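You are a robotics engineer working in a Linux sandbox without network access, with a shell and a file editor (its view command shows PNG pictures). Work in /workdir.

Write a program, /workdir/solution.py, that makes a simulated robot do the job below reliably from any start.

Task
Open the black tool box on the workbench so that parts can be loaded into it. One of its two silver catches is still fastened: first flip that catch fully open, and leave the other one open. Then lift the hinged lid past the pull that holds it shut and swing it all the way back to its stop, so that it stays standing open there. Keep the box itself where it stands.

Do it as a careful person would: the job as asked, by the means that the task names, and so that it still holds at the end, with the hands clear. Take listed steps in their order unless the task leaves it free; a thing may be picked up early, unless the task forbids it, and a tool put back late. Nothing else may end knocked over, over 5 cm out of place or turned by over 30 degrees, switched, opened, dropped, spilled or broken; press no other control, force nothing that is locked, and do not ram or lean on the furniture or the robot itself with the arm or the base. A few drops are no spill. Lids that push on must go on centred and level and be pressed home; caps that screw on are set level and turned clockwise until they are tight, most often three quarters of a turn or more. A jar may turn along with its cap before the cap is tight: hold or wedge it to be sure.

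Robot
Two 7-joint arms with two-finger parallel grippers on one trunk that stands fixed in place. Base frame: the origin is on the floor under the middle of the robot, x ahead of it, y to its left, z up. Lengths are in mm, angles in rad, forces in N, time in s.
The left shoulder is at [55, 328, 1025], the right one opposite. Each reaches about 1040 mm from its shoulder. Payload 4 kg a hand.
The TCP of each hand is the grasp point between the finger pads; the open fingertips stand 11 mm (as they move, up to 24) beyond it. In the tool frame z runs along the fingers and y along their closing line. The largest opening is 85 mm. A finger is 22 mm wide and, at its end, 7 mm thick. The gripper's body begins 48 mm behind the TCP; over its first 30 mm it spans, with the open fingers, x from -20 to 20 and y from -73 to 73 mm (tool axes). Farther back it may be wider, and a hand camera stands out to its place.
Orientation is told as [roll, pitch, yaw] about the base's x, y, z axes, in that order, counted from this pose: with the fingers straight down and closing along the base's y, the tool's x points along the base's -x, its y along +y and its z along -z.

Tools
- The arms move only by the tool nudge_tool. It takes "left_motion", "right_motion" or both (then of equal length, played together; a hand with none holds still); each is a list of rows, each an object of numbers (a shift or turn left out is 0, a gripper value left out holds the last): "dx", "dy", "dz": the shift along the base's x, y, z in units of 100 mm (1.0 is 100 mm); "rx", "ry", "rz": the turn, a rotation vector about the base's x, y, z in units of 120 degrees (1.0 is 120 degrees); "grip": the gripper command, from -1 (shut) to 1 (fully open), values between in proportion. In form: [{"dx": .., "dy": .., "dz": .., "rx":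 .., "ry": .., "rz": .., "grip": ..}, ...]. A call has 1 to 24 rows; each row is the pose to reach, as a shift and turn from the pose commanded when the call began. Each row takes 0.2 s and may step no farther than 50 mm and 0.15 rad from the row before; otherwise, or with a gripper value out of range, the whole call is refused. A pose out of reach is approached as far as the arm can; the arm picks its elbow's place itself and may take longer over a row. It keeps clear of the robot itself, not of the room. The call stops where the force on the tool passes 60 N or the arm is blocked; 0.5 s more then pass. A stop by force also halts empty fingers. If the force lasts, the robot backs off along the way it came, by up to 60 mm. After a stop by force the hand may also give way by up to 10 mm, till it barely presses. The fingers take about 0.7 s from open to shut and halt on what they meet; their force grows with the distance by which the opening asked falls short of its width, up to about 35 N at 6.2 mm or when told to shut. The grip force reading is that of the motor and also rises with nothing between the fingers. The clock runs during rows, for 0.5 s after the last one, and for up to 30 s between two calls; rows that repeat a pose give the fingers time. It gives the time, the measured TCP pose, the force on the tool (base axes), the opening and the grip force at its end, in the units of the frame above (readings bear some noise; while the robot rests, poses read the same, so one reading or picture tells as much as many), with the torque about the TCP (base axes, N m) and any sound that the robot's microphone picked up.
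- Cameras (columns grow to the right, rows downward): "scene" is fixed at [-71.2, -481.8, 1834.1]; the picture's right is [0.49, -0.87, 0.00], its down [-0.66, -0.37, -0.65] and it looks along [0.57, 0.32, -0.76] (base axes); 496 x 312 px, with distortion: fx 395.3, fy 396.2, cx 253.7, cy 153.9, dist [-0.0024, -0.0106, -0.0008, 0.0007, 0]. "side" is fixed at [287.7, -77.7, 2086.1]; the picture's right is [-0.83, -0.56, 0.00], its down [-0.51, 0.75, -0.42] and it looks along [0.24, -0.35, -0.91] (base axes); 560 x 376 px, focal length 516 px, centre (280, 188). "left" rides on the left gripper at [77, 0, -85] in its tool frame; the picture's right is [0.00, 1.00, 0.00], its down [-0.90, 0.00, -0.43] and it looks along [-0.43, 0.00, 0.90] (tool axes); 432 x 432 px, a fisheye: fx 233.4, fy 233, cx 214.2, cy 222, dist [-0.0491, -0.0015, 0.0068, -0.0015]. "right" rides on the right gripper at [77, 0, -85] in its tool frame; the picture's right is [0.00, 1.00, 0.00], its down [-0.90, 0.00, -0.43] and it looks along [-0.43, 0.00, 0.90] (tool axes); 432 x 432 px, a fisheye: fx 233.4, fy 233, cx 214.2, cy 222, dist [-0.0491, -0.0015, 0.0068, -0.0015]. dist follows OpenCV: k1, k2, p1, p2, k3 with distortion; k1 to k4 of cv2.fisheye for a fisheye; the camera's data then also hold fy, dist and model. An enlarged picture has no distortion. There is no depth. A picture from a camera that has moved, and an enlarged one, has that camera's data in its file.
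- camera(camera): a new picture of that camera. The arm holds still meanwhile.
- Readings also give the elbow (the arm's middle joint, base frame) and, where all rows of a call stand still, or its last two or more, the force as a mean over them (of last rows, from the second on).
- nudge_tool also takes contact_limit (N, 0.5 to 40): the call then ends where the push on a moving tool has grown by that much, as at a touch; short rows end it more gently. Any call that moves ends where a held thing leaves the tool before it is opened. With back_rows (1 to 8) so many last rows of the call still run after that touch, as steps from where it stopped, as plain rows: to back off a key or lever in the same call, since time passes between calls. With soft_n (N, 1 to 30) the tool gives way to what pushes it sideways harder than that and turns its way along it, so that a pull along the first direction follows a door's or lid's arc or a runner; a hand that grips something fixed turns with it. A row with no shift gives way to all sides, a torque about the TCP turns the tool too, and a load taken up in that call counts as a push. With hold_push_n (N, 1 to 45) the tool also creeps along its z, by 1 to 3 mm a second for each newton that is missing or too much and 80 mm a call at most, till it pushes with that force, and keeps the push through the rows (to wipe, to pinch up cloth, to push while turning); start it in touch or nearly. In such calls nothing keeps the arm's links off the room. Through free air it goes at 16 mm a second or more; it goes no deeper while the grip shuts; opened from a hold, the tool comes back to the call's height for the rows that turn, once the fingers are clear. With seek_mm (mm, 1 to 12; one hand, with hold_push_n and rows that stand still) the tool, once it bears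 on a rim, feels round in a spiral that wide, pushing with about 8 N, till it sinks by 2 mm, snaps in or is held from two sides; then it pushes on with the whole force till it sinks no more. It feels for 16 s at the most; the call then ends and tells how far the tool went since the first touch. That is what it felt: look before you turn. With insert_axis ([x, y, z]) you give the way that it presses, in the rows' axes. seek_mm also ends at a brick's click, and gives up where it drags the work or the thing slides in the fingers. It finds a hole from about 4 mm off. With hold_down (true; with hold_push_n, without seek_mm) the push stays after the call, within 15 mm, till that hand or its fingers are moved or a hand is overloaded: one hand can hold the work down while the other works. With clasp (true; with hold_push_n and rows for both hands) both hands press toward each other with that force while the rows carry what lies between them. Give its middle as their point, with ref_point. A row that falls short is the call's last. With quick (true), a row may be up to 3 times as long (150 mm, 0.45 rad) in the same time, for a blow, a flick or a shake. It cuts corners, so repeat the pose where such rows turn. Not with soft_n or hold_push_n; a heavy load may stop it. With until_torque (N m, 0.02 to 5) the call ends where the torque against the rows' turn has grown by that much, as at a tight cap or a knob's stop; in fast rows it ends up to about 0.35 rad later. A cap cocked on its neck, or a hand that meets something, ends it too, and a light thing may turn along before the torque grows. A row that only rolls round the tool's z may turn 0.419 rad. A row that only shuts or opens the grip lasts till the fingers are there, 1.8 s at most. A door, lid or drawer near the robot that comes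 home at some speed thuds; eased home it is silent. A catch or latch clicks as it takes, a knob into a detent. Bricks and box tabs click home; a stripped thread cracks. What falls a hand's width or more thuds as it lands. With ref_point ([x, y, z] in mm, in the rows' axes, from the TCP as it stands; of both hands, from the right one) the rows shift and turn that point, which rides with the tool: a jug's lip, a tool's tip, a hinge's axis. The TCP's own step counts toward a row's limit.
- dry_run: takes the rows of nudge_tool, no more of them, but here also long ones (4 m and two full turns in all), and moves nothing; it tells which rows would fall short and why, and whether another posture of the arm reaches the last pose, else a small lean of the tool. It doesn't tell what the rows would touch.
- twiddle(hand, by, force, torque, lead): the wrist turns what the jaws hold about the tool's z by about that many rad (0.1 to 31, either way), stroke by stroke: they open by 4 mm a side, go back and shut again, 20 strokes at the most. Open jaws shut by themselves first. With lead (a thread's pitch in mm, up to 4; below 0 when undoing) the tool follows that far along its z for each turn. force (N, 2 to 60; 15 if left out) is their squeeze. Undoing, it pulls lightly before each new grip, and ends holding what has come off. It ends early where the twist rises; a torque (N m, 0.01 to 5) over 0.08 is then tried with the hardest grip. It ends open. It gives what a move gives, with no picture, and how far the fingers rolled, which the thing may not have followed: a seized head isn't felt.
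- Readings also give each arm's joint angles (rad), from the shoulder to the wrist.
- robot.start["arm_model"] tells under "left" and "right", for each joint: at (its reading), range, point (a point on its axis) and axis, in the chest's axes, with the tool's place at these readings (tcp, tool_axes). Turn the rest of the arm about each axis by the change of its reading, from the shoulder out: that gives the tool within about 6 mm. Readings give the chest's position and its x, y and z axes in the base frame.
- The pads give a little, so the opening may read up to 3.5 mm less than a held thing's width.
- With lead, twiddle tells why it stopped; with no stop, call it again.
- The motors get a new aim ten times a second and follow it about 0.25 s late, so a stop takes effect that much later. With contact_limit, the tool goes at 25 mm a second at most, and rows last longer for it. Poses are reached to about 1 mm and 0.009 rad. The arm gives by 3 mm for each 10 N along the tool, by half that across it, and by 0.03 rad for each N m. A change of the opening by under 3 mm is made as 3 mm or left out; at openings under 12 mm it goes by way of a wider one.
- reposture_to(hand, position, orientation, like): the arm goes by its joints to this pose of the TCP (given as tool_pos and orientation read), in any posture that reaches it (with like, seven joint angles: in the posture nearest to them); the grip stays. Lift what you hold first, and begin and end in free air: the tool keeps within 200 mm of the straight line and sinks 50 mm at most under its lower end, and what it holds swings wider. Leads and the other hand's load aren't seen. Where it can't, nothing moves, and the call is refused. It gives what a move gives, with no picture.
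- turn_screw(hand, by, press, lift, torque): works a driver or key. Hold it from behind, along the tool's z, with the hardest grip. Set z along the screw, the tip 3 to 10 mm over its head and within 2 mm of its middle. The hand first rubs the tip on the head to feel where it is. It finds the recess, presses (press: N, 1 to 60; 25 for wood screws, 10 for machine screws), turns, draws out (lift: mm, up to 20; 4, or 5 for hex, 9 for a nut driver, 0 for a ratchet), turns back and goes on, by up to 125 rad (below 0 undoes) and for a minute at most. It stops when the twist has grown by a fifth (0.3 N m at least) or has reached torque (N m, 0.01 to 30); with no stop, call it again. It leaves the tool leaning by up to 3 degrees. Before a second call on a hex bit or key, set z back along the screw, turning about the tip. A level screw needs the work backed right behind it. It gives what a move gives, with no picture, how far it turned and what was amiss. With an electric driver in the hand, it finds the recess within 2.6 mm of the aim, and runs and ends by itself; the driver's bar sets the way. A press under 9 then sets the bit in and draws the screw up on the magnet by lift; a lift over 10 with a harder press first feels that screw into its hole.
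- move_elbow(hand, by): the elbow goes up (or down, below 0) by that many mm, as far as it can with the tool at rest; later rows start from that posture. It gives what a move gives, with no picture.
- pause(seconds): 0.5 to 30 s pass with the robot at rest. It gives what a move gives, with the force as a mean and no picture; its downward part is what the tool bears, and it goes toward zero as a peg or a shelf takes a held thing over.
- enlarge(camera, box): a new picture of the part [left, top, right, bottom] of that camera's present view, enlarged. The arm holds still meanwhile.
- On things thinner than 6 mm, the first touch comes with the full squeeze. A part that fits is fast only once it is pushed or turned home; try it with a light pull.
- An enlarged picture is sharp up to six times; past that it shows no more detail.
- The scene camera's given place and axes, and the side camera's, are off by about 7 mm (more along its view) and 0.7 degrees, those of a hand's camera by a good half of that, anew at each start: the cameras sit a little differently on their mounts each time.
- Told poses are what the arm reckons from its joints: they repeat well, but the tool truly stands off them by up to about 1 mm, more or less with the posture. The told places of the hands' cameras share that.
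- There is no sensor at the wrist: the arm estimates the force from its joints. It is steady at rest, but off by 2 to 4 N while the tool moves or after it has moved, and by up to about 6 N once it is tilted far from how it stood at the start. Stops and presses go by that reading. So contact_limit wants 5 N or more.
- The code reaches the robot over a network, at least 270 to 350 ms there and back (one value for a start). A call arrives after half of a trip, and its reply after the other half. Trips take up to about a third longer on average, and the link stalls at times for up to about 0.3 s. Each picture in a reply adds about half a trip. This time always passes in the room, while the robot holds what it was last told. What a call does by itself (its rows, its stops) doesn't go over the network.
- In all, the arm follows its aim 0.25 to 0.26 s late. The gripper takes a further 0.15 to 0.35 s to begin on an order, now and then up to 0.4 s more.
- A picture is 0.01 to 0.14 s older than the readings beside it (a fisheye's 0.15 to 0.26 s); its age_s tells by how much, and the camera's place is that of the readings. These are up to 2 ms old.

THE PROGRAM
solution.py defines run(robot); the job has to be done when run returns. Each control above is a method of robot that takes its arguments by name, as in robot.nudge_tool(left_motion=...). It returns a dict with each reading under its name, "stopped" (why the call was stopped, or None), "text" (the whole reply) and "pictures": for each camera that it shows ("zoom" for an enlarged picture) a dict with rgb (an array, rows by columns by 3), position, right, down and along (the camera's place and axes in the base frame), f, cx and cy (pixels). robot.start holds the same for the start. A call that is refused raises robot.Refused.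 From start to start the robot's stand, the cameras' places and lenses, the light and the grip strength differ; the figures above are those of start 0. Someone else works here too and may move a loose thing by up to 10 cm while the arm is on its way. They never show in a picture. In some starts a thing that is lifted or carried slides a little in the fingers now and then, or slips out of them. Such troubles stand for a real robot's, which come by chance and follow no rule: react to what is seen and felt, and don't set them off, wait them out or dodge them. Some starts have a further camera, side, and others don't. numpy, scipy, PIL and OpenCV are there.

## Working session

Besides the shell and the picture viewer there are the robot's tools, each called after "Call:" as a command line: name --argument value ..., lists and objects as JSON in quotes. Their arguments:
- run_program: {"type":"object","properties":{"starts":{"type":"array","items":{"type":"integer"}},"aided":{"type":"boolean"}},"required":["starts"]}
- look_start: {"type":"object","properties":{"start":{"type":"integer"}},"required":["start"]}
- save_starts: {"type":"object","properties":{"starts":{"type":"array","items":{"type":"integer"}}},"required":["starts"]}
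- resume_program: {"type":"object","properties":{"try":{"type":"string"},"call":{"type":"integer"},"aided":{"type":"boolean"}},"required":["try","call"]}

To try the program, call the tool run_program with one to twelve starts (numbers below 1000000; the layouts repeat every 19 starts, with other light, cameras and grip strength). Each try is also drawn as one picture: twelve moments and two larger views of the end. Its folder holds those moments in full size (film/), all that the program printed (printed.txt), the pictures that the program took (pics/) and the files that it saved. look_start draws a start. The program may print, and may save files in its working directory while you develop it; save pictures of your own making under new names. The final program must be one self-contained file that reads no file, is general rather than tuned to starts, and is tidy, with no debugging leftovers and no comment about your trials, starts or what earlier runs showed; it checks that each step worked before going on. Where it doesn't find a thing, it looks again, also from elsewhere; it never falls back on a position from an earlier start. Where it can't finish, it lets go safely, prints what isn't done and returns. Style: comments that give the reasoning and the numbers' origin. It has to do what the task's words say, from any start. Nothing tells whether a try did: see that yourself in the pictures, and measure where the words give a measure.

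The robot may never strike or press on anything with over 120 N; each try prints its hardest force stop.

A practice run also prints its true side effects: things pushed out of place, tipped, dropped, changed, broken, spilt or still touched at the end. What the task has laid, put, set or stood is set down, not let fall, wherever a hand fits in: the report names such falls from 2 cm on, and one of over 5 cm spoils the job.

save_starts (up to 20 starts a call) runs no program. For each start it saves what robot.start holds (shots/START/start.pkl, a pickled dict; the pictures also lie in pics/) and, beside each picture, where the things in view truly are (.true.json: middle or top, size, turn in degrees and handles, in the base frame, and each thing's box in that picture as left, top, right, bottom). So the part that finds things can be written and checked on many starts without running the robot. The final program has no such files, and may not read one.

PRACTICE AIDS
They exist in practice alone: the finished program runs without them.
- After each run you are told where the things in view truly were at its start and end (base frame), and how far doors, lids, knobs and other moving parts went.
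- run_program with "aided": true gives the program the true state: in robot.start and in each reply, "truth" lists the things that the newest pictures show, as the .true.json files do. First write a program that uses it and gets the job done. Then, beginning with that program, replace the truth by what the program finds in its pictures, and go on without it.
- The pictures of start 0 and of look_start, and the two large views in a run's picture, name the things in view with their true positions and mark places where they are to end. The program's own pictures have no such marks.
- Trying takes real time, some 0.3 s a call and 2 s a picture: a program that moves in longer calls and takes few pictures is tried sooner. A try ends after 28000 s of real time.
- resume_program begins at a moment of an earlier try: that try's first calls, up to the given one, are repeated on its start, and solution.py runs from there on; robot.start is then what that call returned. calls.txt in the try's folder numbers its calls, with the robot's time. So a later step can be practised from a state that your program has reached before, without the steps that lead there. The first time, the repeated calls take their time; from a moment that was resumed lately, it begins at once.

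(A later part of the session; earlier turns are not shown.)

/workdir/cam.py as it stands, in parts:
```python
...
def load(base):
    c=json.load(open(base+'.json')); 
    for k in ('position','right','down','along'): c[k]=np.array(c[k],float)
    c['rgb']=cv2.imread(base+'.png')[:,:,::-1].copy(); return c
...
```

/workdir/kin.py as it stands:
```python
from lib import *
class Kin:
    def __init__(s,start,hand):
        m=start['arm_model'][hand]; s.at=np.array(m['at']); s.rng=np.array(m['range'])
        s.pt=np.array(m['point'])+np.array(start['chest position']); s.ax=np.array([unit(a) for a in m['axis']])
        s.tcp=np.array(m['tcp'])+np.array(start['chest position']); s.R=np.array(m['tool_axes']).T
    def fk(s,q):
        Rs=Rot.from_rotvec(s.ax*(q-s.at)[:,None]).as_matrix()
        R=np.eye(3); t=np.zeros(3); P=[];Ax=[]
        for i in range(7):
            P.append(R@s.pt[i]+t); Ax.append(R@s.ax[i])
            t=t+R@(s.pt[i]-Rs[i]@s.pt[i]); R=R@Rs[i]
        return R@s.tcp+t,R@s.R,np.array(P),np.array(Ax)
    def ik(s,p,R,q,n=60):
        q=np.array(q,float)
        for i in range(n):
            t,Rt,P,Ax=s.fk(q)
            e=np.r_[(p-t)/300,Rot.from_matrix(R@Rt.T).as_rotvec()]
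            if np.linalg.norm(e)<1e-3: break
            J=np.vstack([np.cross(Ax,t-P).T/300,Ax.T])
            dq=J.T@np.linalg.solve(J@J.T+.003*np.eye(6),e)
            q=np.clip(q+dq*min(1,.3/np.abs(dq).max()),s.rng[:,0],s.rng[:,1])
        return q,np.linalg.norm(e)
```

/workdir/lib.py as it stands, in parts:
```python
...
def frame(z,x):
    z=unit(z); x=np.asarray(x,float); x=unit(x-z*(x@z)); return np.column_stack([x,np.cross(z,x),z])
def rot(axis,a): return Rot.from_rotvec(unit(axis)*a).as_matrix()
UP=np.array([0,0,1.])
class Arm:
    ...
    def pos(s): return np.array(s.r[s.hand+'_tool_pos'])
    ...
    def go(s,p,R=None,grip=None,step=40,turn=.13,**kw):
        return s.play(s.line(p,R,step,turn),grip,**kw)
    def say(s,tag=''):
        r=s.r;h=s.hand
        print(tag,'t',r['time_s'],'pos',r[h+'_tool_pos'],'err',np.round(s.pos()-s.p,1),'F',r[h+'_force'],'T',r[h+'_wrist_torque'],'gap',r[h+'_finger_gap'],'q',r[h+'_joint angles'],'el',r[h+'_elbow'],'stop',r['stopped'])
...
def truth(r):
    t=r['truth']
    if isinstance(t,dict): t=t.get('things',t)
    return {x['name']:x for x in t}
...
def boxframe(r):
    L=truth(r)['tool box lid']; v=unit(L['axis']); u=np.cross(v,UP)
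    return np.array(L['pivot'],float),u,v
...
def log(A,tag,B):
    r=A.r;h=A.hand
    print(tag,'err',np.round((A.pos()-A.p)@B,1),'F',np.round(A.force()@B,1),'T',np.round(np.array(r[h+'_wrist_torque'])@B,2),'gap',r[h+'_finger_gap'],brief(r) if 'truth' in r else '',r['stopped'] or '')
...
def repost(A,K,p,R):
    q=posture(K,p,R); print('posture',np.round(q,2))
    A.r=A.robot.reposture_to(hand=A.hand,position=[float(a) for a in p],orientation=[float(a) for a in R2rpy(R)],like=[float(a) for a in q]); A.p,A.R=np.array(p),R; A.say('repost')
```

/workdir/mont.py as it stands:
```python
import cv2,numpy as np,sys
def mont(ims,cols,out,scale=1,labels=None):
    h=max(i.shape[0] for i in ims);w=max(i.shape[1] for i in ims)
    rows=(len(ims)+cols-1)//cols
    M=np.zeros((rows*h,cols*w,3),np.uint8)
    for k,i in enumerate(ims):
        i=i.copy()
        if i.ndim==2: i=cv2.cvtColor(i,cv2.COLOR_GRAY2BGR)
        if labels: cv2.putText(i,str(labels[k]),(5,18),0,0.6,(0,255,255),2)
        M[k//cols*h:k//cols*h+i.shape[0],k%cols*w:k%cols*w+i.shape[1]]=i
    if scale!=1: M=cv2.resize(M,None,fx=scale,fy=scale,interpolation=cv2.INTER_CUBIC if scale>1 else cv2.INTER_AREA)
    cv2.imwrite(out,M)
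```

Call:
run_program --starts '[2]' --aided true

```text
start 2: the program ran to its end; ended at 53 s after 37 calls; force stops 0; side effects: tool box is still touched; picture: runs/004_start2/film.png
truly, at the start (base frame, mm): tool box right catch middle [857.0, -23.0, 953.0], turned to -0.0 degrees (shut 0.0, open 90.0); tool box lid middle [855.0, 134.0, 970.0], turned to -0.0 degrees (shut 0.0, open 105.0); drill direction switch middle [473.0, 340.0, 964.0], slid to 4.0 (shut -4.0, open 4.0); cordless drill middle [474.0, 347.0, 936.0], turned 45.0 degrees; drill trigger middle [490.0, 362.0, 952.0], slid to -0.0 (shut 0.0, open 9.0); drill chuck middle [542.0, 415.0, 996.0], turned to -0.0 degrees (shut 0.0, open 360.0)
truly, at the end (base frame, mm): tool box right catch middle [820.0, -59.0, 901.0], turned to 90.0 degrees (shut 0.0, open 90.0); tool box lid middle [856.0, 135.0, 970.0], turned to -0.0 degrees (shut 0.0, open 105.0); tool box left catch middle [662.0, 99.0, 901.0], turned to 90.0 degrees (shut 0.0, open 90.0); tool box middle [857.0, 136.0, 865.0], turned -45.0 degrees; hardboard blank middle [913.0, 155.0, 802.0], turned -135.0 degrees; short compass strip middle [1075.0, 3.0, 807.0], turned -143.0 degrees; stop batten middle [757.0, 403.0, 809.0], turned -135.0 degrees; cordless drill middle [474.0, 347.0, 936.0], turned 45.0 degrees; drill trigger middle [490.0, 362.0, 952.0], slid to -0.0 (shut 0.0, open 9.0); aluminium ruler middle [1057.0, -159.0, 801.0], turned -132.0 degrees; drill chuck middle [542.0, 415.0, 996.0], turned to -0.0 degrees (shut 0.0, open 360.0); drill battery middle [474.0, 346.0, 823.0], turned 45.0 degrees
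truly, parts that move: tool box right catch turns from 0 (shut) to 90 (open) degrees: -0 at the start, -0 to 90 on the way, 90 at the end; tool box lid turns from 0 (shut) to 105 (open) degrees: -0 at the start, -0 to -0 on the way, -0 at the end; drill direction switch slides from -4 (shut) to 4 (open) mm: 4 at the start, 4 to 4 on the way, 4 at the end; drill trigger slides from 0 (shut) to 9 (open) mm: -0 at the start, -0 to -0 on the way, -0 at the end; drill chuck turns from 0 (shut) to 360 (open) degrees: -0 at the start, -0 to -0 on the way, -0 at the end; tool box left catch turns from 0 (shut) to 90 (open) degrees: 90 at the start, 90 to 90 on the way, 90 at the end; spare bar clamp release tab turns from 0 (shut) to 18 (open) degrees: -0 at the start, -0 to -0 on the way, -0 at the end
1 210 928] ax=[-0.71, 0.71, 0.0] piv=[856 -23 900] 
55 err [0.8 0.8 1.6] F [0.6 0.4 4.9] T [-0.14 -0.13  0.17] gap 40.2  C=51.6 LC=90.0 L=-0.0 hinge=[931 210 928] ax=[-0.71, 0.71, 0.0] piv=[856 -23 900] 
65 err [-0.1  0.6  1.6] F [-1.8 -0.7  4.7] T [-0.15 -0.02  0.2 ] gap 40.2  C=62.9 LC=90.0 L=-0.0 hinge=[931 210 928] ax=[-0.71, 0.71, 0.0] piv=[856 -23 900] 
75 err [-0.4  0.8  1.8] F [-1.  -0.6  4.4] T [-0.1  -0.11  0.4 ] gap 40.2  C=73.5 LC=90.0 L=-0.0 hinge=[931 210 928] ax=[-0.71, 0.71, 0.0] piv=[857 -23 900] 
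85 err [-0.3  0.9  1.5] F [-1.3 -0.6  4.2] T [-0.01 -0.06  0.47] gap 40.2  C=84.8 LC=90.0 L=-0.0 hinge=[931 210 928] ax=[-0.71, 0.71, 0.0] piv=[857 -23 900] 
90 err [-0.2  0.7  1.5] F [-2.2 -0.9  3.4] T [-0.11 -0.24  0.52] gap 40.2  C=90.0 LC=90.0 L=-0.0 hinge=[931 210 928] ax=[-0.71, 0.71, 0.0] piv=[857 -23 900] 
92 err [-0.1  0.6  4.2] F [ 0.4 -3.3  6.4] T [-0.03 -0.08  1.12] gap 40.2  C=90.0 LC=90.0 L=-0.0 hinge=[931 210 928] ax=[-0.71, 0.71, 0.0] piv=[857 -23 900] 
 t 34.2 pos [792.7, -86.9, 901.5] err [-0.4  0.3  4.2] F [2.6, -2.0, 6.4] T [0.04, -0.08, 1.12] gap 40.2 q [-0.576, 1.946, -1.649, 1.527, 0.023, -0.15, 1.93] el [384.2, -555.0, 876.0] stop None
open err [0.1 0.6 4.2] F [ 0.1 -2.6  1.1] T [-0.29  0.19  0.57] gap 64.0  C=90.0 LC=90.0 L=-0.0 hinge=[931 210 928] ax=[-0.71, 0.71, 0.0] piv=[857 -23 900] 
away err [ 0.2  0.3 -0.4] F [ 0.6 -1.9  0.1] T [ 0.03 -0.13  0.36] gap 64.0  C=90.0 LC=90.0 L=-0.0 hinge=[931 210 928] ax=[-0.71, 0.71, 0.0] piv=[857 -23 900] 
pre t 44.4 pos [725.3, 3.9, 1016.5] err [-0.  -0.4 -0.1] F [1.7, -1.6, -0.4] T [-0.09, -0.14, 0.25] gap 85.0 q [-0.33, 1.758, -2.009, 1.737, -0.738, -0.899, 0.918] el [447.0, -478.0, 951.8] stop None
at err [0.1 0.4 0.7] F [ 0.1 -1.6 -0.1] T [-0.18  0.09  0.31] gap 85.0  C=90.0 LC=90.0 L=-0.0 hinge=[931 210 928] ax=[-0.71, 0.71, 0.0] piv=[857 -23 900] 
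in 0 err [-0.2 -0.1 -0.1] F [-0.4 -2.1 -0.3] T [-0.1  -0.14  0.34] gap 85.0  C=90.0 LC=90.0 L=-0.0 hinge=[931 210 928] ax=[-0.71, 0.71, 0.0] piv=[857 -23 900] 
in 1 err [-0.  -0.2 -0.2] F [ 0.8 -2.8  1.2] T [-0.01  0.13  0.5 ] gap 85.0  C=90.0 LC=90.0 L=-0.0 hinge=[931 210 928] ax=[-0.71, 0.71, 0.0] piv=[857 -23 900] 
in 2 err [-1.3 -0.4  0. ] F [-0.1 -2.7  1. ] T [-0.2   0.16  0.33] gap 85.0  C=90.0 LC=90.0 L=-0.0 hinge=[931 210 928] ax=[-0.71, 0.71, 0.0] piv=[857 -23 900] 
in 3 err [-1.8 -0.3  0.3] F [-4.3 -2.3  0.8] T [-0.24  0.3   0.35] gap 85.0  C=90.0 LC=90.0 L=-0.0 hinge=[932 211 928] ax=[-0.71, 0.71, 0.0] piv=[857 -22 900]
```

```bash
cd /workdir; head -16 runs/004_start2/printed.txt | cut -c1-200; python3 -c "
from mont import *
import glob
fs=sorted(f for f in glob.glob('runs/004_start2/pics/*right.png') if '000_' not in f)
mont([cv2.imread(f) for f in fs],4,'v/a.png',scale=1)
"
```

```text
posture [ 0.03  0.61 -0.13  1.1  -0.51  0.86  0.89]
repost t 6.2 pos [760.7, -119.6, 1113.6] err [-0.1  0.  -0.2] F [1.4, -0.4, 0.9] T [-0.11, 0.21, 0.01] gap 85.0 q [0.026, 0.607, -0.141, 1.094, -0.508, 0.86, 0.885] el [298.9, -328.9, 1370.9] stop Non
pre t 8.3 pos [826.3, -55.5, 1022.1] err [ 0.5 -0.9  0.3] F [1.0, -1.3, 1.1] T [-0.03, 0.21, 0.15] gap 55.4 q [0.143, 0.853, -0.12, 0.92, -0.478, 0.752, 0.841] el [373.8, -290.0, 1301.7] stop None
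near err [-0.8 -0.1  0.4] F [-1.6 -1.8  1.5] T [-0.01  0.06  0.12] gap 55.4  C=-0.0 LC=90.0 L=-0.0 hinge=[931 209 928] ax=[-0.71, 0.71, 0.0] piv=[856 -23 900] 
 t 10.8 pos [850.3, -30.3, 986.9] err [-0.5 -0.7  0.4] F [0.2, -2.4, 1.5] T [-0.05, 0.03, 0.12] gap 55.4 q [0.185, 0.962, -0.105, 0.808, -0.464, 0.742, 0.812] el [400.0, -271.9, 1265.9] stop None
grip err [-1.4 -1.   1.4] F [-3.4 -2.8  1.6] T [-0.09  0.08  0.42] gap 40.2  C=0.0 LC=90.0 L=-0.0 hinge=[931 210 928] ax=[-0.71, 0.7, 0.0] piv=[858 -23 900] 
2 err [-0.4 -0.9  1.3] F [ 0.6 -3.6  1.5] T [-0.08  0.23  0.09] gap 40.2  C=1.2 LC=90.0 L=-0.0 hinge=[931 210 928] ax=[-0.71, 0.7, 0.0] piv=[858 -23 900] 
4 err [ 0.9 -0.6  1.2] F [ 1.3 -4.8  2.6] T [0.34 0.16 0.42] gap 40.2  C=2.1 LC=90.0 L=-0.0 hinge=[931 210 928] ax=[-0.71, 0.7, 0.0] piv=[858 -23 900] 
6 err [ 0.8 -0.8  1. ] F [ 2.8 -4.4  2.3] T [0.22 0.23 0.25] gap 40.2  C=3.8 LC=90.0 L=-0.0 hinge=[931 210 928] ax=[-0.71, 0.7, 0.0] piv=[857 -23 900] 
9 err [ 1.4 -0.8  1.4] F [ 2.2 -4.2  1.4] T [-0.06 -0.12  0.11] gap 40.2  C=6.2 LC=90.0 L=-0.0 hinge=[931 210 928] ax=[-0.71, 0.71, 0.0] piv=[857 -23 900] 
12 err [ 0.8 -0.5  1. ] F [ 3.  -4.9  2.5] T [0.01 0.08 0.3 ] gap 40.2  C=9.3 LC=90.0 L=-0.0 hinge=[931 210 928] ax=[-0.71, 0.71, 0.0] piv=[857 -23 900] 
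16 err [ 0.7 -0.4  1.1] F [ 1.3 -4.5  2.5] T [ 0.03 -0.3   0.22] gap 40.2  C=13.0 LC=90.0 L=-0.0 hinge=[931 210 928] ax=[-0.71, 0.71, 0.0] piv=[857 -23 900] 
22 err [ 1.3 -0.6  1.3] F [ 0.8 -2.5  3.5] T [-0.21 -0.06 -0.36] gap 40.2  C=18.8 LC=90.0 L=-0.0 hinge=[931 210 928] ax=[-0.71, 0.71, 0.0] piv=[857 -23 900] 
30 err [ 0.2 -0.1  0.6] F [ 0.3 -2.8  3.3] T [-0.15  0.04 -0.16] gap 40.2  C=27.2 LC=90.0 L=-0.0 hinge=[931 210 928] ax=[-0.71, 0.71, 0.0] piv=[856 -23 900] 
40 err [-0.2  0.6  0.1] F [-0.3 -2.   2.6] T [-0.08  0.21  0.56] gap 40.2  C=37.2 LC=90.0 L=-0.0 hinge=[931 210 928] ax=[-0.71, 0.71, 0.0] piv=[856 -23 900] 
45 err [0.3 0.6 0.4] F [-1.3 -1.   2.1] T [-0.19  0.09 -0.06] gap 40.2  C=41.8 LC=90.0 L=-0.0 hinge=[931 210 928] ax=[-0.71, 0.71, 0.0] piv=[856 -23 900] 
```

View /workdir/v/a.png

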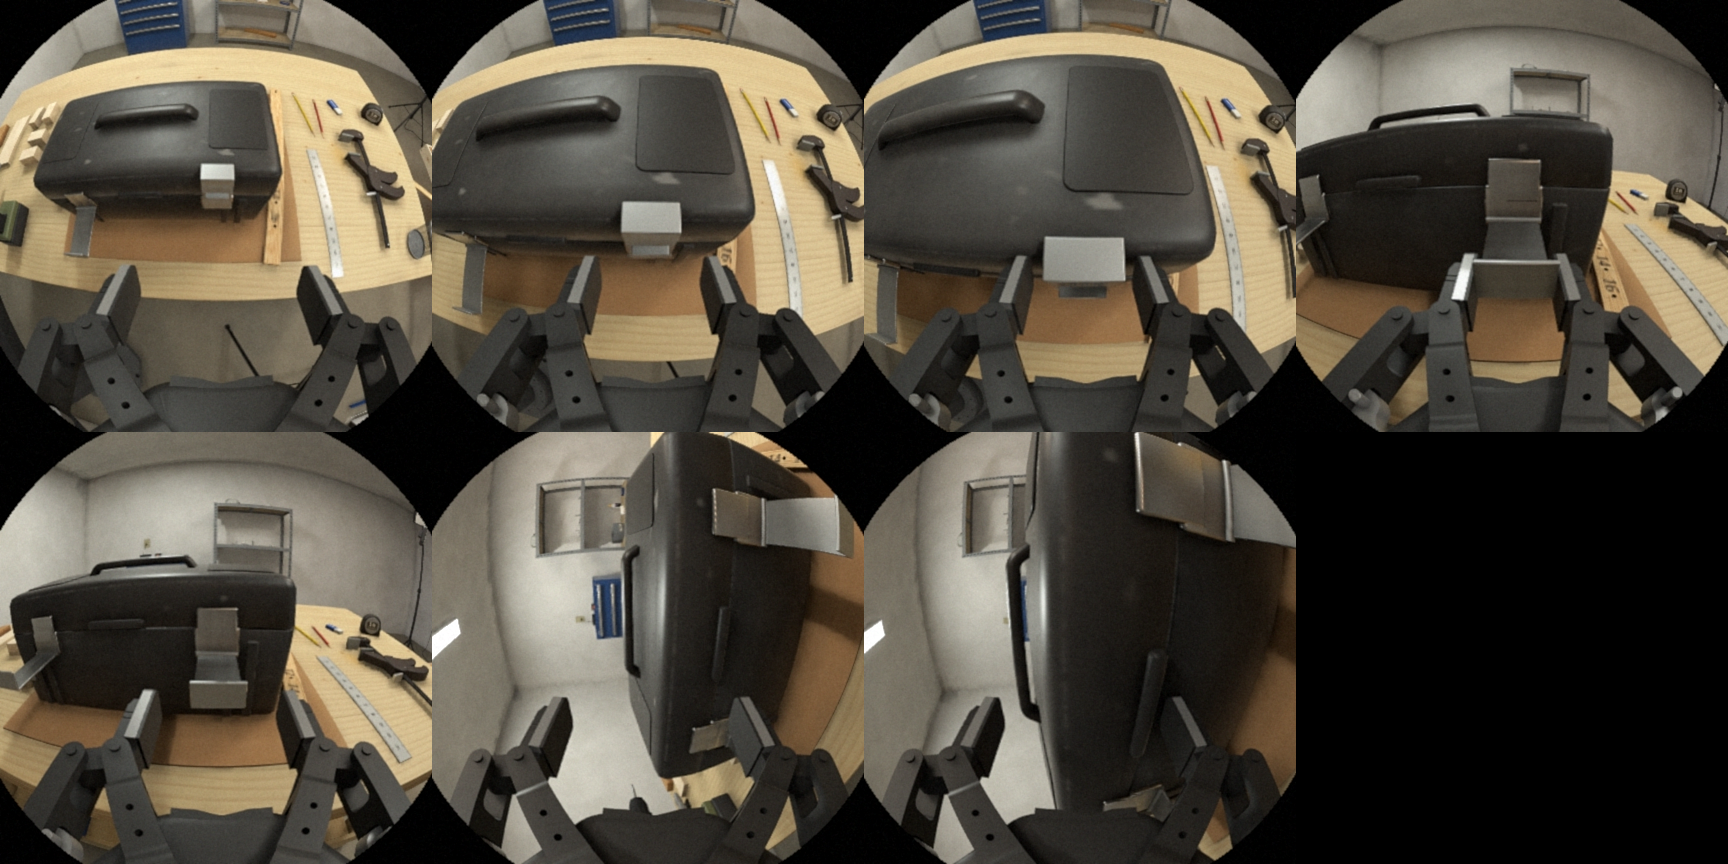

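View /workdir/runs/004_start2/film.png

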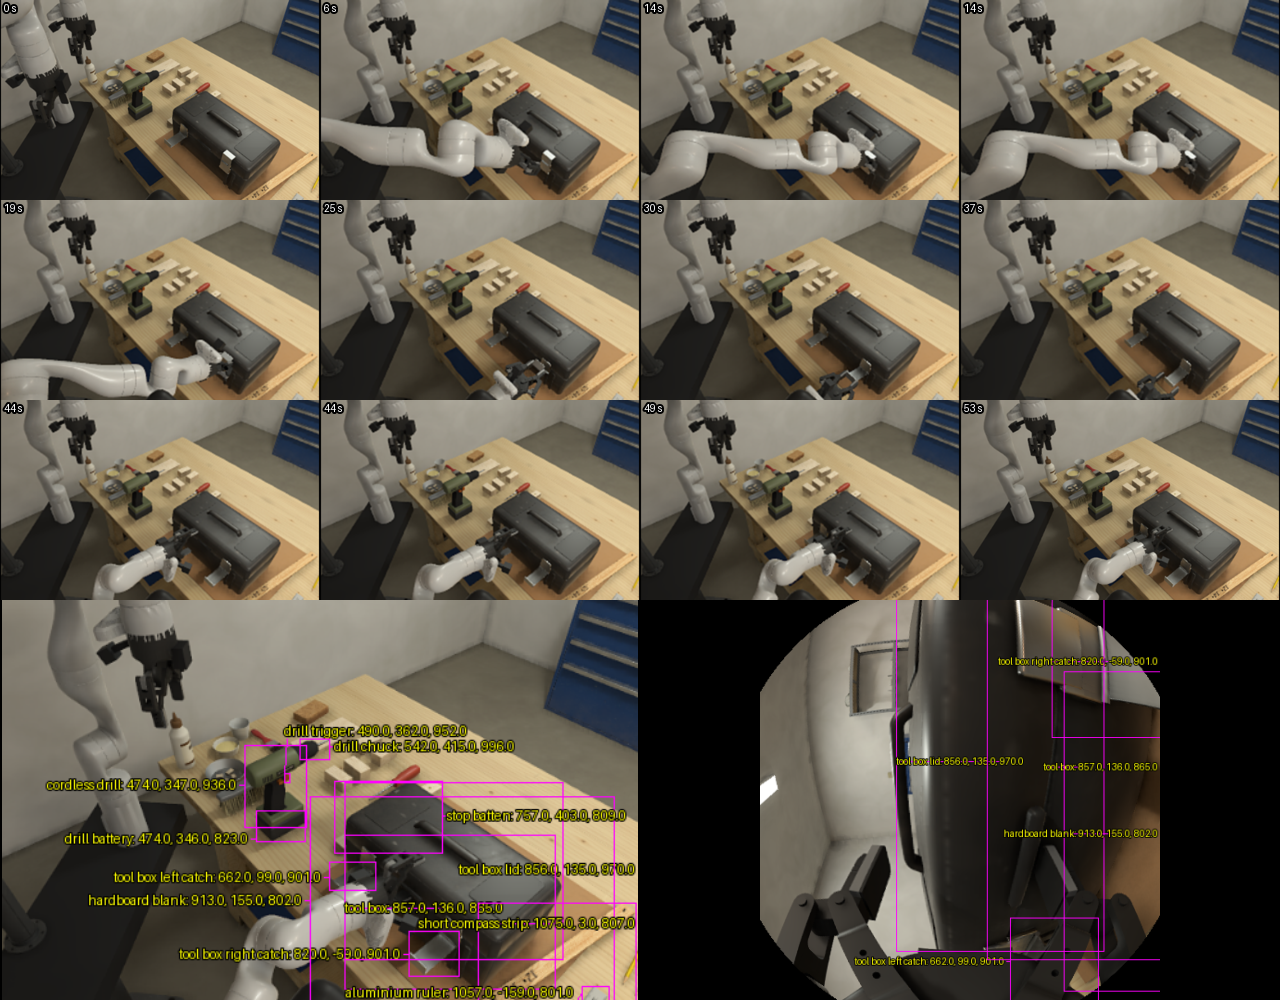

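```bash
cd /workdir; cat > mk.sh <<'E'
#!/bin/bash
(cat lib.py; tail -n +2 kin.py; cat) > solution.py
E
chmod +x mk.sh; ./mk.sh <<'E'
def run(robot):
    A=Arm(robot,'right')
    H,u,v=boxframe(robot.start); B=np.column_stack([u,v,UP])
    A.go(A.p-1*u); log(A,'back',B)
    for k in range(16):
        A.go(A.p+(2 if k<10 else 5)*UP); log(A,f'up {k} z={A.pos()[2]}',B); print(truth(A.r)['tool box']['centre'],truth(A.r)['tool box']['tilt'],truth(A.r)['tool box']['foot_top_z'])
    robot.camera(camera='right')
    robot.camera(camera='scene')
E
```

```text
(no output)
```

Call:
resume_program --try "004_start2" --call 37 --aided true

```text
start 2: the program ran to its end; ended at 72 s after 19 calls; force stops 0; side effects: tool box lid is still touched; picture: runs/005_start2/film.png
truly, at the start (base frame, mm): tool box right catch middle [857.0, -23.0, 953.0], turned to -0.0 degrees (shut 0.0, open 90.0); tool box lid middle [855.0, 134.0, 970.0], turned to -0.0 degrees (shut 0.0, open 105.0); drill direction switch middle [473.0, 340.0, 964.0], slid to 4.0 (shut -4.0, open 4.0); cordless drill middle [474.0, 347.0, 936.0], turned 45.0 degrees; drill trigger middle [490.0, 362.0, 952.0], slid to -0.0 (shut 0.0, open 9.0); drill chuck middle [542.0, 415.0, 996.0], turned to -0.0 degrees (shut 0.0, open 360.0)
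truly, at the end (base frame, mm): tool box right catch middle [821.0, -59.0, 901.0], turned to 90.0 degrees (shut 0.0, open 90.0); tool box lid middle [864.0, 143.0, 991.0], turned to 11.7 degrees (shut 0.0, open 105.0); tool box left catch middle [662.0, 99.0, 901.0], turned to 90.0 degrees (shut 0.0, open 90.0); tool box middle [857.0, 136.0, 865.0], turned -45.0 degrees; hardboard blank middle [913.0, 155.0, 802.0], turned -135.0 degrees; short compass strip middle [1075.0, 3.0, 807.0], turned -143.0 degrees; cordless drill middle [474.0, 347.0, 936.0], turned 45.0 degrees; drill trigger middle [490.0, 362.0, 952.0], slid to -0.0 (shut 0.0, open 9.0); stop batten middle [757.0, 403.0, 809.0], turned -135.0 degrees; drill chuck middle [542.0, 415.0, 996.0], turned to -0.0 degrees (shut 0.0, open 360.0); aluminium ruler middle [1057.0, -159.0, 801.0], turned -132.0 degrees
truly, parts that move: tool box right catch turns from 0 (shut) to 90 (open) degrees: -0 at the start, -0 to 90 on the way, 90 at the end; tool box lid turns from 0 (shut) to 105 (open) degrees: -0 at the start, -0 to 11.8 on the way, 11.7 at the end; drill direction switch slides from -4 (shut) to 4 (open) mm: 4 at the start, 4 to 4 on the way, 4 at the end; drill trigger slides from 0 (shut) to 9 (open) mm: -0 at the start, -0 to -0 on the way, -0 at the end; drill chuck turns from 0 (shut) to 360 (open) degrees: -0 at the start, -0 to -0 on the way, -0 at the end; tool box left catch turns from 0 (shut) to 90 (open) degrees: 90 at the start, 90 to 90 on the way, 90 at the end; spare bar clamp release tab turns from 0 (shut) to 18 (open) degrees: -0 at the start, -0 to -0 on the way, -0 at the end
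5.0] 0 [803.0, 926.0]
up 4 z=974.8 err [ 1.2  0.1 -1.4] F [-2.3 -1.5 -2.1] T [0.04 0.25 0.21] gap 85.0  C=90.0 LC=90.0 L=1.2 hinge=[932 211 928] ax=[-0.71, 0.71, 0.0] piv=[858 -22 900] 
[857.0, 136.0, 865.0] 0 [803.0, 926.0]
up 5 z=977.8 err [ 1.4  0.1 -0.4] F [-0.1 -1.8 -2.8] T [ 0.08 -0.04  0.2 ] gap 85.0  C=90.0 LC=90.0 L=2.0 hinge=[932 211 928] ax=[-0.71, 0.71, 0.0] piv=[858 -22 900] 
[857.0, 136.0, 865.0] 0 [803.0, 926.0]
up 6 z=979.2 err [ 1.1 -0.  -1. ] F [ 0.3 -1.3 -2.4] T [-0.02  0.01  0.17] gap 85.0  C=90.0 LC=90.0 L=2.3 hinge=[932 211 928] ax=[-0.71, 0.71, 0.0] piv=[858 -22 900] 
[857.0, 136.0, 865.0] 0 [803.0, 926.0]
up 7 z=981.4 err [ 1.7  0.1 -0.8] F [ 0.5 -1.8 -2. ] T [0.04 0.06 0.16] gap 85.0  C=90.0 LC=90.0 L=2.9 hinge=[932 211 928] ax=[-0.71, 0.71, 0.0] piv=[858 -22 900] 
[857.0, 136.0, 865.0] 0 [803.0, 926.0]
up 8 z=983.2 err [ 1.6  0.1 -1. ] F [ 0.6 -1.4 -1.8] T [-0.02  0.06  0.17] gap 85.0  C=90.0 LC=90.0 L=3.4 hinge=[932 211 928] ax=[-0.71, 0.71, 0.0] piv=[858 -22 900] 
[857.0, 136.0, 865.0] 0 [803.0, 926.0]
up 9 z=985.1 err [ 1.7  0.1 -1.1] F [ 0.1 -1.5 -2.1] T [-0.01  0.06  0.13] gap 85.0  C=90.0 LC=90.0 L=3.9 hinge=[932 211 928] ax=[-0.71, 0.71, 0.0] piv=[858 -22 900] 
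[857.0, 136.0, 865.0] 0 [803.0, 926.0]
up 10 z=990.0 err [ 1.9  0.1 -1.2] F [ 0.2 -1.5 -2. ] T [-0.02  0.01  0.17] gap 85.0  C=90.0 LC=90.0 L=5.2 hinge=[932 211 928] ax=[-0.71, 0.71, 0.0] piv=[858 -22 900] 
[857.0, 136.0, 865.0] 0 [803.0, 926.0]
up 11 z=994.4 err [ 2.3 -0.2 -1.8] F [ 1.  -2.  -2.8] T [-0.09 -0.01  0.21] gap 85.0  C=90.0 LC=90.0 L=6.4 hinge=[932 211 928] ax=[-0.71, 0.71, 0.0] piv=[858 -22 900] 
[857.0, 136.0, 865.0] 0 [803.0, 926.0]
up 12 z=1000.3 err [ 2.1  0.1 -0.9] F [ 1.1 -2.9 -2.4] T [-0.07  0.03  0.35] gap 85.0  C=90.0 LC=90.0 L=7.9 hinge=[932 211 928] ax=[-0.71, 0.71, 0.0] piv=[858 -22 900] 
[857.0, 136.0, 865.0] 0 [803.0, 926.0]
up 13 z=1005.0 err [ 2.6  0.3 -1.2] F [ 1.1 -1.9 -2.1] T [-0.09 -0.02  0.21] gap 85.0  C=90.0 LC=90.0 L=9.2 hinge=[932 211 928] ax=[-0.71, 0.71, 0.0] piv=[858 -22 900] 
[857.0, 136.0, 865.0] 0 [803.0, 926.0]
up 14 z=1009.8 err [ 1.5  0.2 -1.4] F [-1.3 -2.2 -3.2] T [-0.09 -0.06  0.3 ] gap 85.0  C=90.0 LC=90.0 L=10.3 hinge=[932 211 928] ax=[-0.71, 0.71, 0.0] piv=[858 -22 900] 
[857.0, 136.0, 865.0] 0 [803.0, 926.0]
up 15 z=1015.3 err [ 2.3  0.4 -0.9] F [ 2.2 -1.6 -2.8] T [-0.12  0.01  0.12] gap 85.0  C=90.0 LC=90.0 L=11.8 hinge=[932 211 928] ax=[-0.71, 0.71, 0.0] piv=[858 -22 900] 
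[857.0, 136.0, 865.0] 0 [803.0, 926.0]
```

```bash
cd /workdir; head -10 runs/005_start2/printed.txt | cut -c1-200; ls runs/005_start2/pics; python3 -c "
from mont import *
import glob
fs=sorted(f for f in glob.glob('runs/005_start2/pics/*.png'))[-2:]
mont([cv2.imread(f) for f in fs],2,'v/a.png',scale=1.5)
"
```

```text
back err [1.  0.1 0. ] F [-2.1 -3.1  0.5] T [-0.26  0.22  0.35] gap 85.0  C=90.0 LC=90.0 L=-0.0 hinge=[932 211 928] ax=[-0.71, 0.71, 0.0] piv=[858 -22 900] 
up 0 z=966.6 err [ 1.1  0.4 -1.6] F [-2.8 -1.9 -1.2] T [-0.25  0.25  0.33] gap 85.0  C=90.0 LC=90.0 L=-0.0 hinge=[932 211 928] ax=[-0.71, 0.71, 0.0] piv=[858 -22 900] 
[857.0, 136.0, 865.0] 0 [803.0, 926.0]
up 1 z=968.8 err [ 1.3  0.1 -1.4] F [-2.8 -1.8 -1. ] T [-0.13  0.29  0.31] gap 85.0  C=90.0 LC=90.0 L=-0.0 hinge=[932 211 928] ax=[-0.71, 0.71, 0.0] piv=[858 -22 900] 
[857.0, 136.0, 865.0] 0 [803.0, 926.0]
up 2 z=970.3 err [ 1.3  0.1 -1.9] F [-3.8 -1.7 -2.9] T [-0.05  0.02  0.29] gap 85.0  C=90.0 LC=90.0 L=0.0 hinge=[932 211 928] ax=[-0.71, 0.71, 0.0] piv=[858 -22 900] 
[857.0, 136.0, 865.0] 0 [803.0, 926.0]
up 3 z=972.0 err [ 1.   0.1 -2.2] F [-1.6 -2.5 -4. ] T [-0.06 -0.01  0.29] gap 85.0  C=90.0 LC=90.0 L=0.5 hinge=[932 211 928] ax=[-0.71, 0.71, 0.0] piv=[858 -22 900] 
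[857.0, 136.0, 865.0] 0 [803.0, 926.0]
up 4 z=974.8 err [ 1.2  0.1 -1.4] F [-2.3 -1.5 -2.1] T [0.04 0.25 0.21] gap 85.0  C=90.0 LC=90.0 L=1.2 hinge=[932 211 928] ax=[-0.71, 0.71, 0.0] piv=[858 -22 900] 
068_right.json
068_right.png
069_scene.json
069_scene.png
```

View /workdir/v/a.png

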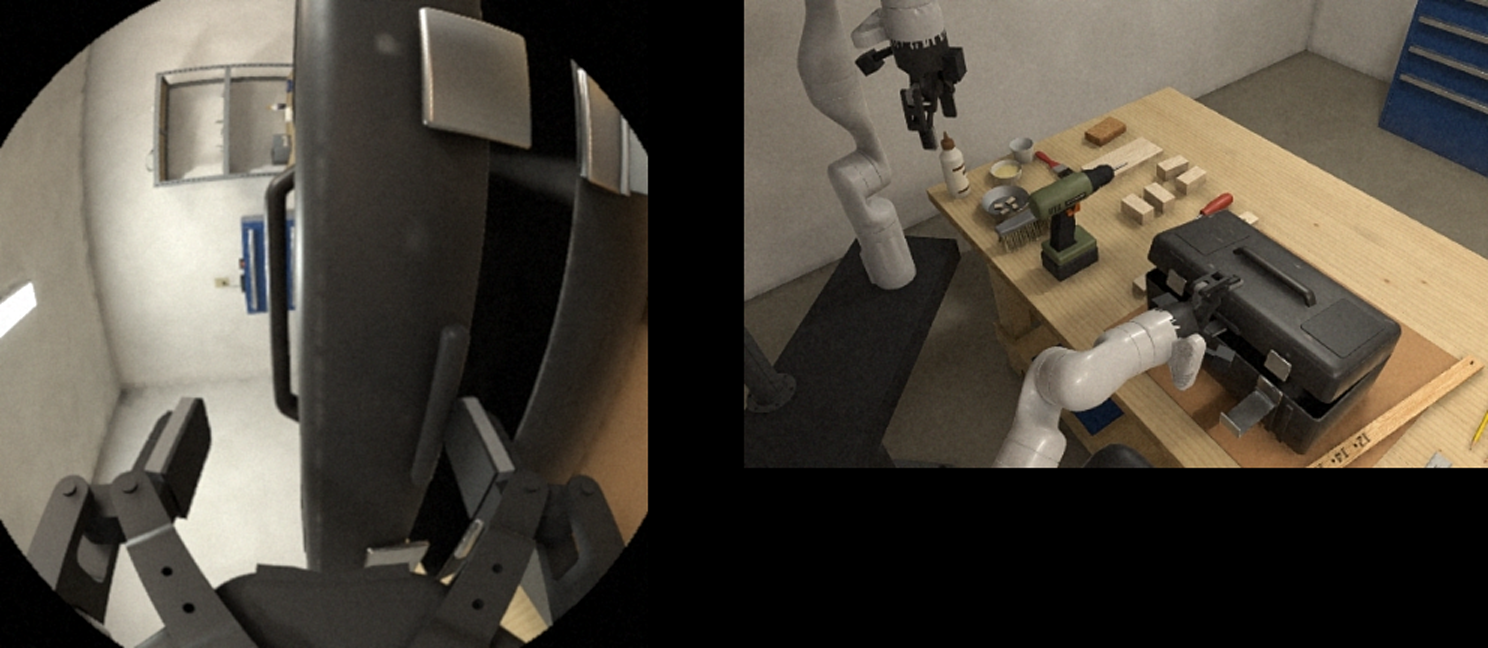

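```bash
cd /workdir; sed -n 22,32p runs/004_start2/calls.txt; cat >> lib.py <<'E'
def lidaxes(u,th): return -u*np.cos(th)+UP*np.sin(th), u*np.sin(th)+UP*np.cos(th)
def toolR(u,v,ph,yaw,side):
    z0=u*np.cos(ph)-UP*np.sin(ph); up=np.cross(z0,v)
    z=rot(up,yaw)@z0
    return frame(z,side*np.cross(up,z)),z,up
E
./mk.sh <<'E'
def run(robot):
    Rr=Arm(robot,'right'); Rr.go(Rr.p+np.array([-100,-100,150]))
    A=Arm(robot,'left'); K=Kin(robot.start,'left') if 'arm_model' in robot.start else Kin(pickle.load(open('/workdir/shots/2/start.pkl','rb')),'left')
    H,u,v=boxframe(robot.start); B=np.column_stack([u,v,UP])
    D=np.radians
    def pose(th,ph,yaw,a,b,d,w=0):
        f,n=lidaxes(u,D(th)); R,z,up=toolR(u,v,D(ph),D(yaw),1)
        return H+a*f+b*n+w*v+(d-11)*z+42.5*up,R
    p,R=pose(0,15,-10,212,-6,0)
    repost(A,K,p-100*R[:,2]+100*UP,R)
    robot.camera(camera='left')
    A.go(p-20*u); A.go(p,step=5); log(A,'at',B); A.say()
    A.go(*pose(2,15,-10,212,2,0),step=2); log(A,'2',B)
    A.go(*pose(10,15,-10,212,2,0),step=5); log(A,'10',B)
    A.go(*pose(15,15,-10,210,1,20),step=5); log(A,'15',B)
    robot.camera(camera='left')
    for th in (25,35,45,55,60,65,70):
        A.go(*pose(th,15,-20,207,1,20),step=8); log(A,th,B)
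        A.go(*pose(th-5,15,-20,207,1,20),step=8); log(A,'   back',B)
        A.go(*pose(th,15,-20,207,1,20),step=8)
    A.say()
    robot.camera(camera='left')
    robot.camera(camera='side')
    for th in (74,78,82):
        A.go(*pose(th,15,-20,207,1,20),step=4); log(A,th,B)
        A.r=robot.pause(seconds=2); log(A,'  wait',B)
    robot.camera(camera='left')
E
```

```text
22 33.1 s nudge_tool
23 34.2 s nudge_tool
24 34.5 s camera
25 37.5 s nudge_tool
26 38.9 s nudge_tool
27 39.2 s camera
28 40.8 s nudge_tool
29 44.4 s nudge_tool
30 44.7 s camera
31 46.1 s nudge_tool
32 47.8 s nudge_tool
```

Call:
resume_program --try "004_start2" --call 27 --aided true

```text
start 2: the program ran to its end; ended at 118 s after 39 calls; force stops 0; side effects: none; picture: runs/006_start2/film.png
truly, at the start (base frame, mm): tool box right catch middle [857.0, -23.0, 953.0], turned to -0.0 degrees (shut 0.0, open 90.0); tool box lid middle [855.0, 134.0, 970.0], turned to -0.0 degrees (shut 0.0, open 105.0); drill direction switch middle [473.0, 340.0, 964.0], slid to 4.0 (shut -4.0, open 4.0); cordless drill middle [474.0, 347.0, 936.0], turned 45.0 degrees; drill trigger middle [490.0, 362.0, 952.0], slid to -0.0 (shut 0.0, open 9.0); drill chuck middle [542.0, 415.0, 996.0], turned to -0.0 degrees (shut 0.0, open 360.0)
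truly, at the end (base frame, mm): tool box right catch middle [836.0, -50.0, 901.0], turned to 90.0 degrees (shut 0.0, open 90.0); tool box lid middle [992.0, 270.0, 1020.0], turned to 105.0 degrees (shut 0.0, open 105.0); tool box middle [870.0, 145.0, 865.0], turned -44.0 degrees; short video lamp middle [673.0, -645.0, 793.0], turned -135.0 degrees; hardboard blank middle [913.0, 155.0, 802.0], turned -135.0 degrees; tool box left catch middle [676.0, 106.0, 901.0], turned to 90.0 degrees (shut 0.0, open 90.0); short compass strip middle [1075.0, 3.0, 807.0], turned -143.0 degrees; stop batten middle [757.0, 403.0, 809.0], turned -135.0 degrees
truly, parts that move: tool box right catch turns from 0 (shut) to 90 (open) degrees: -0 at the start, -0 to 90 on the way, 90 at the end; tool box lid turns from 0 (shut) to 105 (open) degrees: -0 at the start, -0 to 105 on the way, 105 at the end; drill direction switch slides from -4 (shut) to 4 (open) mm: 4 at the start, 4 to 4 on the way, 4 at the end; drill trigger slides from 0 (shut) to 9 (open) mm: -0 at the start, -0 to -0 on the way, -0 at the end; drill chuck turns from 0 (shut) to 360 (open) degrees: -0 at the start, -0 to -0 on the way, -0 at the end; tool box left catch turns from 0 (shut) to 90 (open) degrees: 90 at the start, 90 to 90 on the way, 90 at the end; spare bar clamp release tab turns from 0 (shut) to 18 (open) degrees: -0 at the start, -0 to -0 on the way, -0 at the end; fourth batten screw turns from 0 (shut) to 1800 (open) degrees: -0 at the start, -0 to -0 on the way, -0 at the end
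L=38.2 hinge=[945 222 928] ax=[-0.72, 0.7, 0.0] piv=[873 -12 900] 
55 err [ 0.1  0.2 -0.1] F [-1.4  1.3 -3.5] T [ 0.2  -0.45 -0.28] gap 85.0  C=90.0 LC=90.0 L=53.2 hinge=[945 222 928] ax=[-0.72, 0.7, 0.0] piv=[873 -12 900] 
   back err [ 0.1  0.1 -0.7] F [-1.  -1.  -4.4] T [ 0.2  -0.44 -0.02] gap 85.0  C=90.0 LC=90.0 L=48.2 hinge=[945 222 928] ax=[-0.72, 0.7, 0.0] piv=[873 -12 900] 
60 err [-0.4 -0.3 -0.7] F [-1.8  1.6 -2.2] T [ 0.09 -0.19 -0.32] gap 85.0  C=90.0 LC=90.0 L=57.9 hinge=[945 222 928] ax=[-0.72, 0.7, 0.0] piv=[874 -12 900] 
   back err [-0.1 -0.2 -0.8] F [ 0.7  1.6 -3.6] T [ 0.18 -0.4  -0.25] gap 85.0  C=90.0 LC=90.0 L=53.0 hinge=[945 222 928] ax=[-0.72, 0.7, 0.0] piv=[874 -12 900] 
65 err [ 0.   0.3 -0.6] F [ 1.1 -0.  -2.3] T [ 0.31 -0.44 -0.08] gap 85.0  C=90.0 LC=90.0 L=62.6 hinge=[945 222 928] ax=[-0.72, 0.7, 0.0] piv=[874 -12 900] 
   back err [-0.2 -0.2 -0.5] F [ 0.8 -0.6 -1.4] T [ 0.21 -0.13 -0.08] gap 85.0  C=90.0 LC=90.0 L=57.9 hinge=[945 222 928] ax=[-0.72, 0.7, 0.0] piv=[874 -12 900] 
70 err [-0.5 -0.3  0.3] F [-1.3 -1.1 -1.5] T [ 0.   -0.54  0.25] gap 85.0  C=90.0 LC=90.0 L=67.8 hinge=[945 222 928] ax=[-0.72, 0.7, 0.0] piv=[874 -12 900] 
   back err [ 0.1 -0.   0.6] F [ 0.4  0.4 -0.6] T [ 0.13 -0.15 -0.06] gap 85.0  C=90.0 LC=90.0 L=67.8 hinge=[945 222 928] ax=[-0.72, 0.7, 0.0] piv=[874 -12 900] 
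 t 102.5 pos [897.5, 171.5, 1160.6] err [ 0.2 -0.5 -1.1] F [0.7, -0.3, -1.4] T [0.32, 0.11, -0.09] gap 85.0 q [0.459, 0.871, -0.01, 0.892, -1.724, -0.869, -0.14] el [351.0, 192.0, 1296.1] stop None
74 err [-0.2  0.   0.1] F [-0.2  1.3 -1. ] T [ 0.11 -0.26 -0.08] gap 85.0  C=90.0 LC=90.0 L=77.9 hinge=[945 222 928] ax=[-0.72, 0.7, 0.0] piv=[873 -12 900] 
  wait err [-0.1 -0.  -0. ] F [-0.4  1.5 -1.2] T [ 0.12 -0.28 -0.14] gap 85.0  C=90.0 LC=90.0 L=105.0 hinge=[944 221 928] ax=[-0.72, 0.7, 0.0] piv=[873 -13 900] 
78 err [ 0.4 -0.  -0.8] F [-0.8  1.1 -0.1] T [-0.03 -0.04 -0.12] gap 85.0  C=90.0 LC=90.0 L=105.0 hinge=[944 221 928] ax=[-0.72, 0.7, 0.0] piv=[873 -13 900] 
  wait err [ 0.1 -0.   0.5] F [-0.6  0.8 -0.1] T [ 0.07 -0.03  0.02] gap 85.0  C=90.0 LC=90.0 L=105.0 hinge=[944 221 928] ax=[-0.72, 0.7, 0.0] piv=[873 -13 900] 
82 err [-0.  -0.2 -0.5] F [ 1.5  1.3 -2. ] T [ 0.1  -0.11 -0.36] gap 85.0  C=90.0 LC=90.0 L=105.0 hinge=[944 221 928] ax=[-0.72, 0.7, 0.0] piv=[873 -13 900] 
  wait err [-0.3 -0.   0.1] F [ 1.7  1.  -1.6] T [ 0.16 -0.04 -0.39] gap 85.0  C=90.0 LC=90.0 L=105.0 hinge=[944 221 928] ax=[-0.72, 0.7, 0.0] piv=[873 -13 900]
```

```bash
cd /workdir; head -13 runs/006_start2/printed.txt | cut -c1-200; python3 -c "
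from mont import *
import glob
fs=sorted(f for f in glob.glob('runs/006_start2/pics/*.png'))
mont([cv2.imread(f) for f in fs],3,'v/a.png',scale=1)
"
```

```text
posture [ 0.92  0.92  0.05  1.   -1.83 -1.4  -0.36]
repost t 59.2 pos [700.8, 6.7, 1091.2] err [ 0.2 -0.1 -0.1] F [0.7, -0.6, -3.4] T [0.49, -0.34, 0.08] gap 85.0 q [0.916, 0.927, 0.051, 0.991, -1.829, -1.398, -0.367] el [269.0, 66.1, 1277.1] stop None
at err [ 0.3  0.1 -0.1] F [-0.5  0.5 -0.6] T [ 0.04 -0.23 -0.33] gap 85.0  C=90.0 LC=90.0 L=-0.0 hinge=[931 210 928] ax=[-0.71, 0.71, 0.0] piv=[857 -23 900] 
 t 63.2 pos [780.3, 62.1, 965.8] err [ 0.2  0.3 -0.1] F [-0.7, 0.0, -0.6] T [0.19, -0.13, -0.33] gap 85.0 q [0.778, 1.117, 0.082, 1.009, -1.744, -1.213, -0.548] el [333.0, 68.0, 1208.9] stop None
2 err [-0.2 -0.  -0.7] F [-1.3  0.8 -4.7] T [ 0.16 -0.4  -0.15] gap 85.0  C=90.0 LC=90.0 L=1.6 hinge=[931 210 928] ax=[-0.71, 0.71, 0.0] piv=[857 -23 900] 
10 err [-0.3  0.2 -0.1] F [-1.7  1.3 -5.4] T [-0.03 -0.72 -0.34] gap 85.0  C=90.0 LC=90.0 L=9.7 hinge=[931 210 928] ax=[-0.71, 0.71, 0.0] piv=[857 -23 900] 
15 err [-2.7 -0.8 -0.1] F [-4.4  2.1 -4. ] T [-0.14 -0.35 -0.26] gap 85.0  C=90.0 LC=90.0 L=13.4 hinge=[944 221 928] ax=[-0.71, 0.7, 0.0] piv=[872 -12 900] 
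25 err [-0.1  0.3 -0.6] F [-1.4  1.  -3. ] T [ 0.08 -0.23 -0.33] gap 85.0  C=90.0 LC=90.0 L=23.4 hinge=[945 222 928] ax=[-0.72, 0.7, 0.0] piv=[873 -12 900] 
   back err [-0.1 -0.  -0.8] F [ 1.8  1.8 -3.4] T [ 0.08 -0.25 -0.37] gap 85.0  C=90.0 LC=90.0 L=18.4 hinge=[945 222 928] ax=[-0.72, 0.7, 0.0] piv=[873 -12 900] 
35 err [-0.  -0.1 -0.5] F [-0.5 -0.6 -2.9] T [ 0.17 -0.18 -0.13] gap 85.0  C=90.0 LC=90.0 L=33.4 hinge=[945 222 928] ax=[-0.72, 0.7, 0.0] piv=[873 -12 900] 
   back err [-0.9 -0.2 -0.7] F [ 1.5 -0.4 -1.2] T [ 0.3  -0.01 -0.25] gap 85.0  C=90.0 LC=90.0 L=28.3 hinge=[945 222 928] ax=[-0.72, 0.7, 0.0] piv=[873 -12 900] 
45 err [ 0.3  0.1 -0.2] F [ 0.2  0.6 -4.9] T [ 0.26 -0.46  0.  ] gap 85.0  C=90.0 LC=90.0 L=43.4 hinge=[945 222 928] ax=[-0.72, 0.7, 0.0] piv=[873 -12 900] 
   back err [ 0.2 -0.  -0.9] F [-0.1  0.8 -4.8] T [ 0.05 -0.62 -0.12] gap 85.0  C=90.0 LC=90.0 L=38.2 hinge=[945 222 928] ax=[-0.72, 0.7, 0.0] piv=[873 -12 900] 
```

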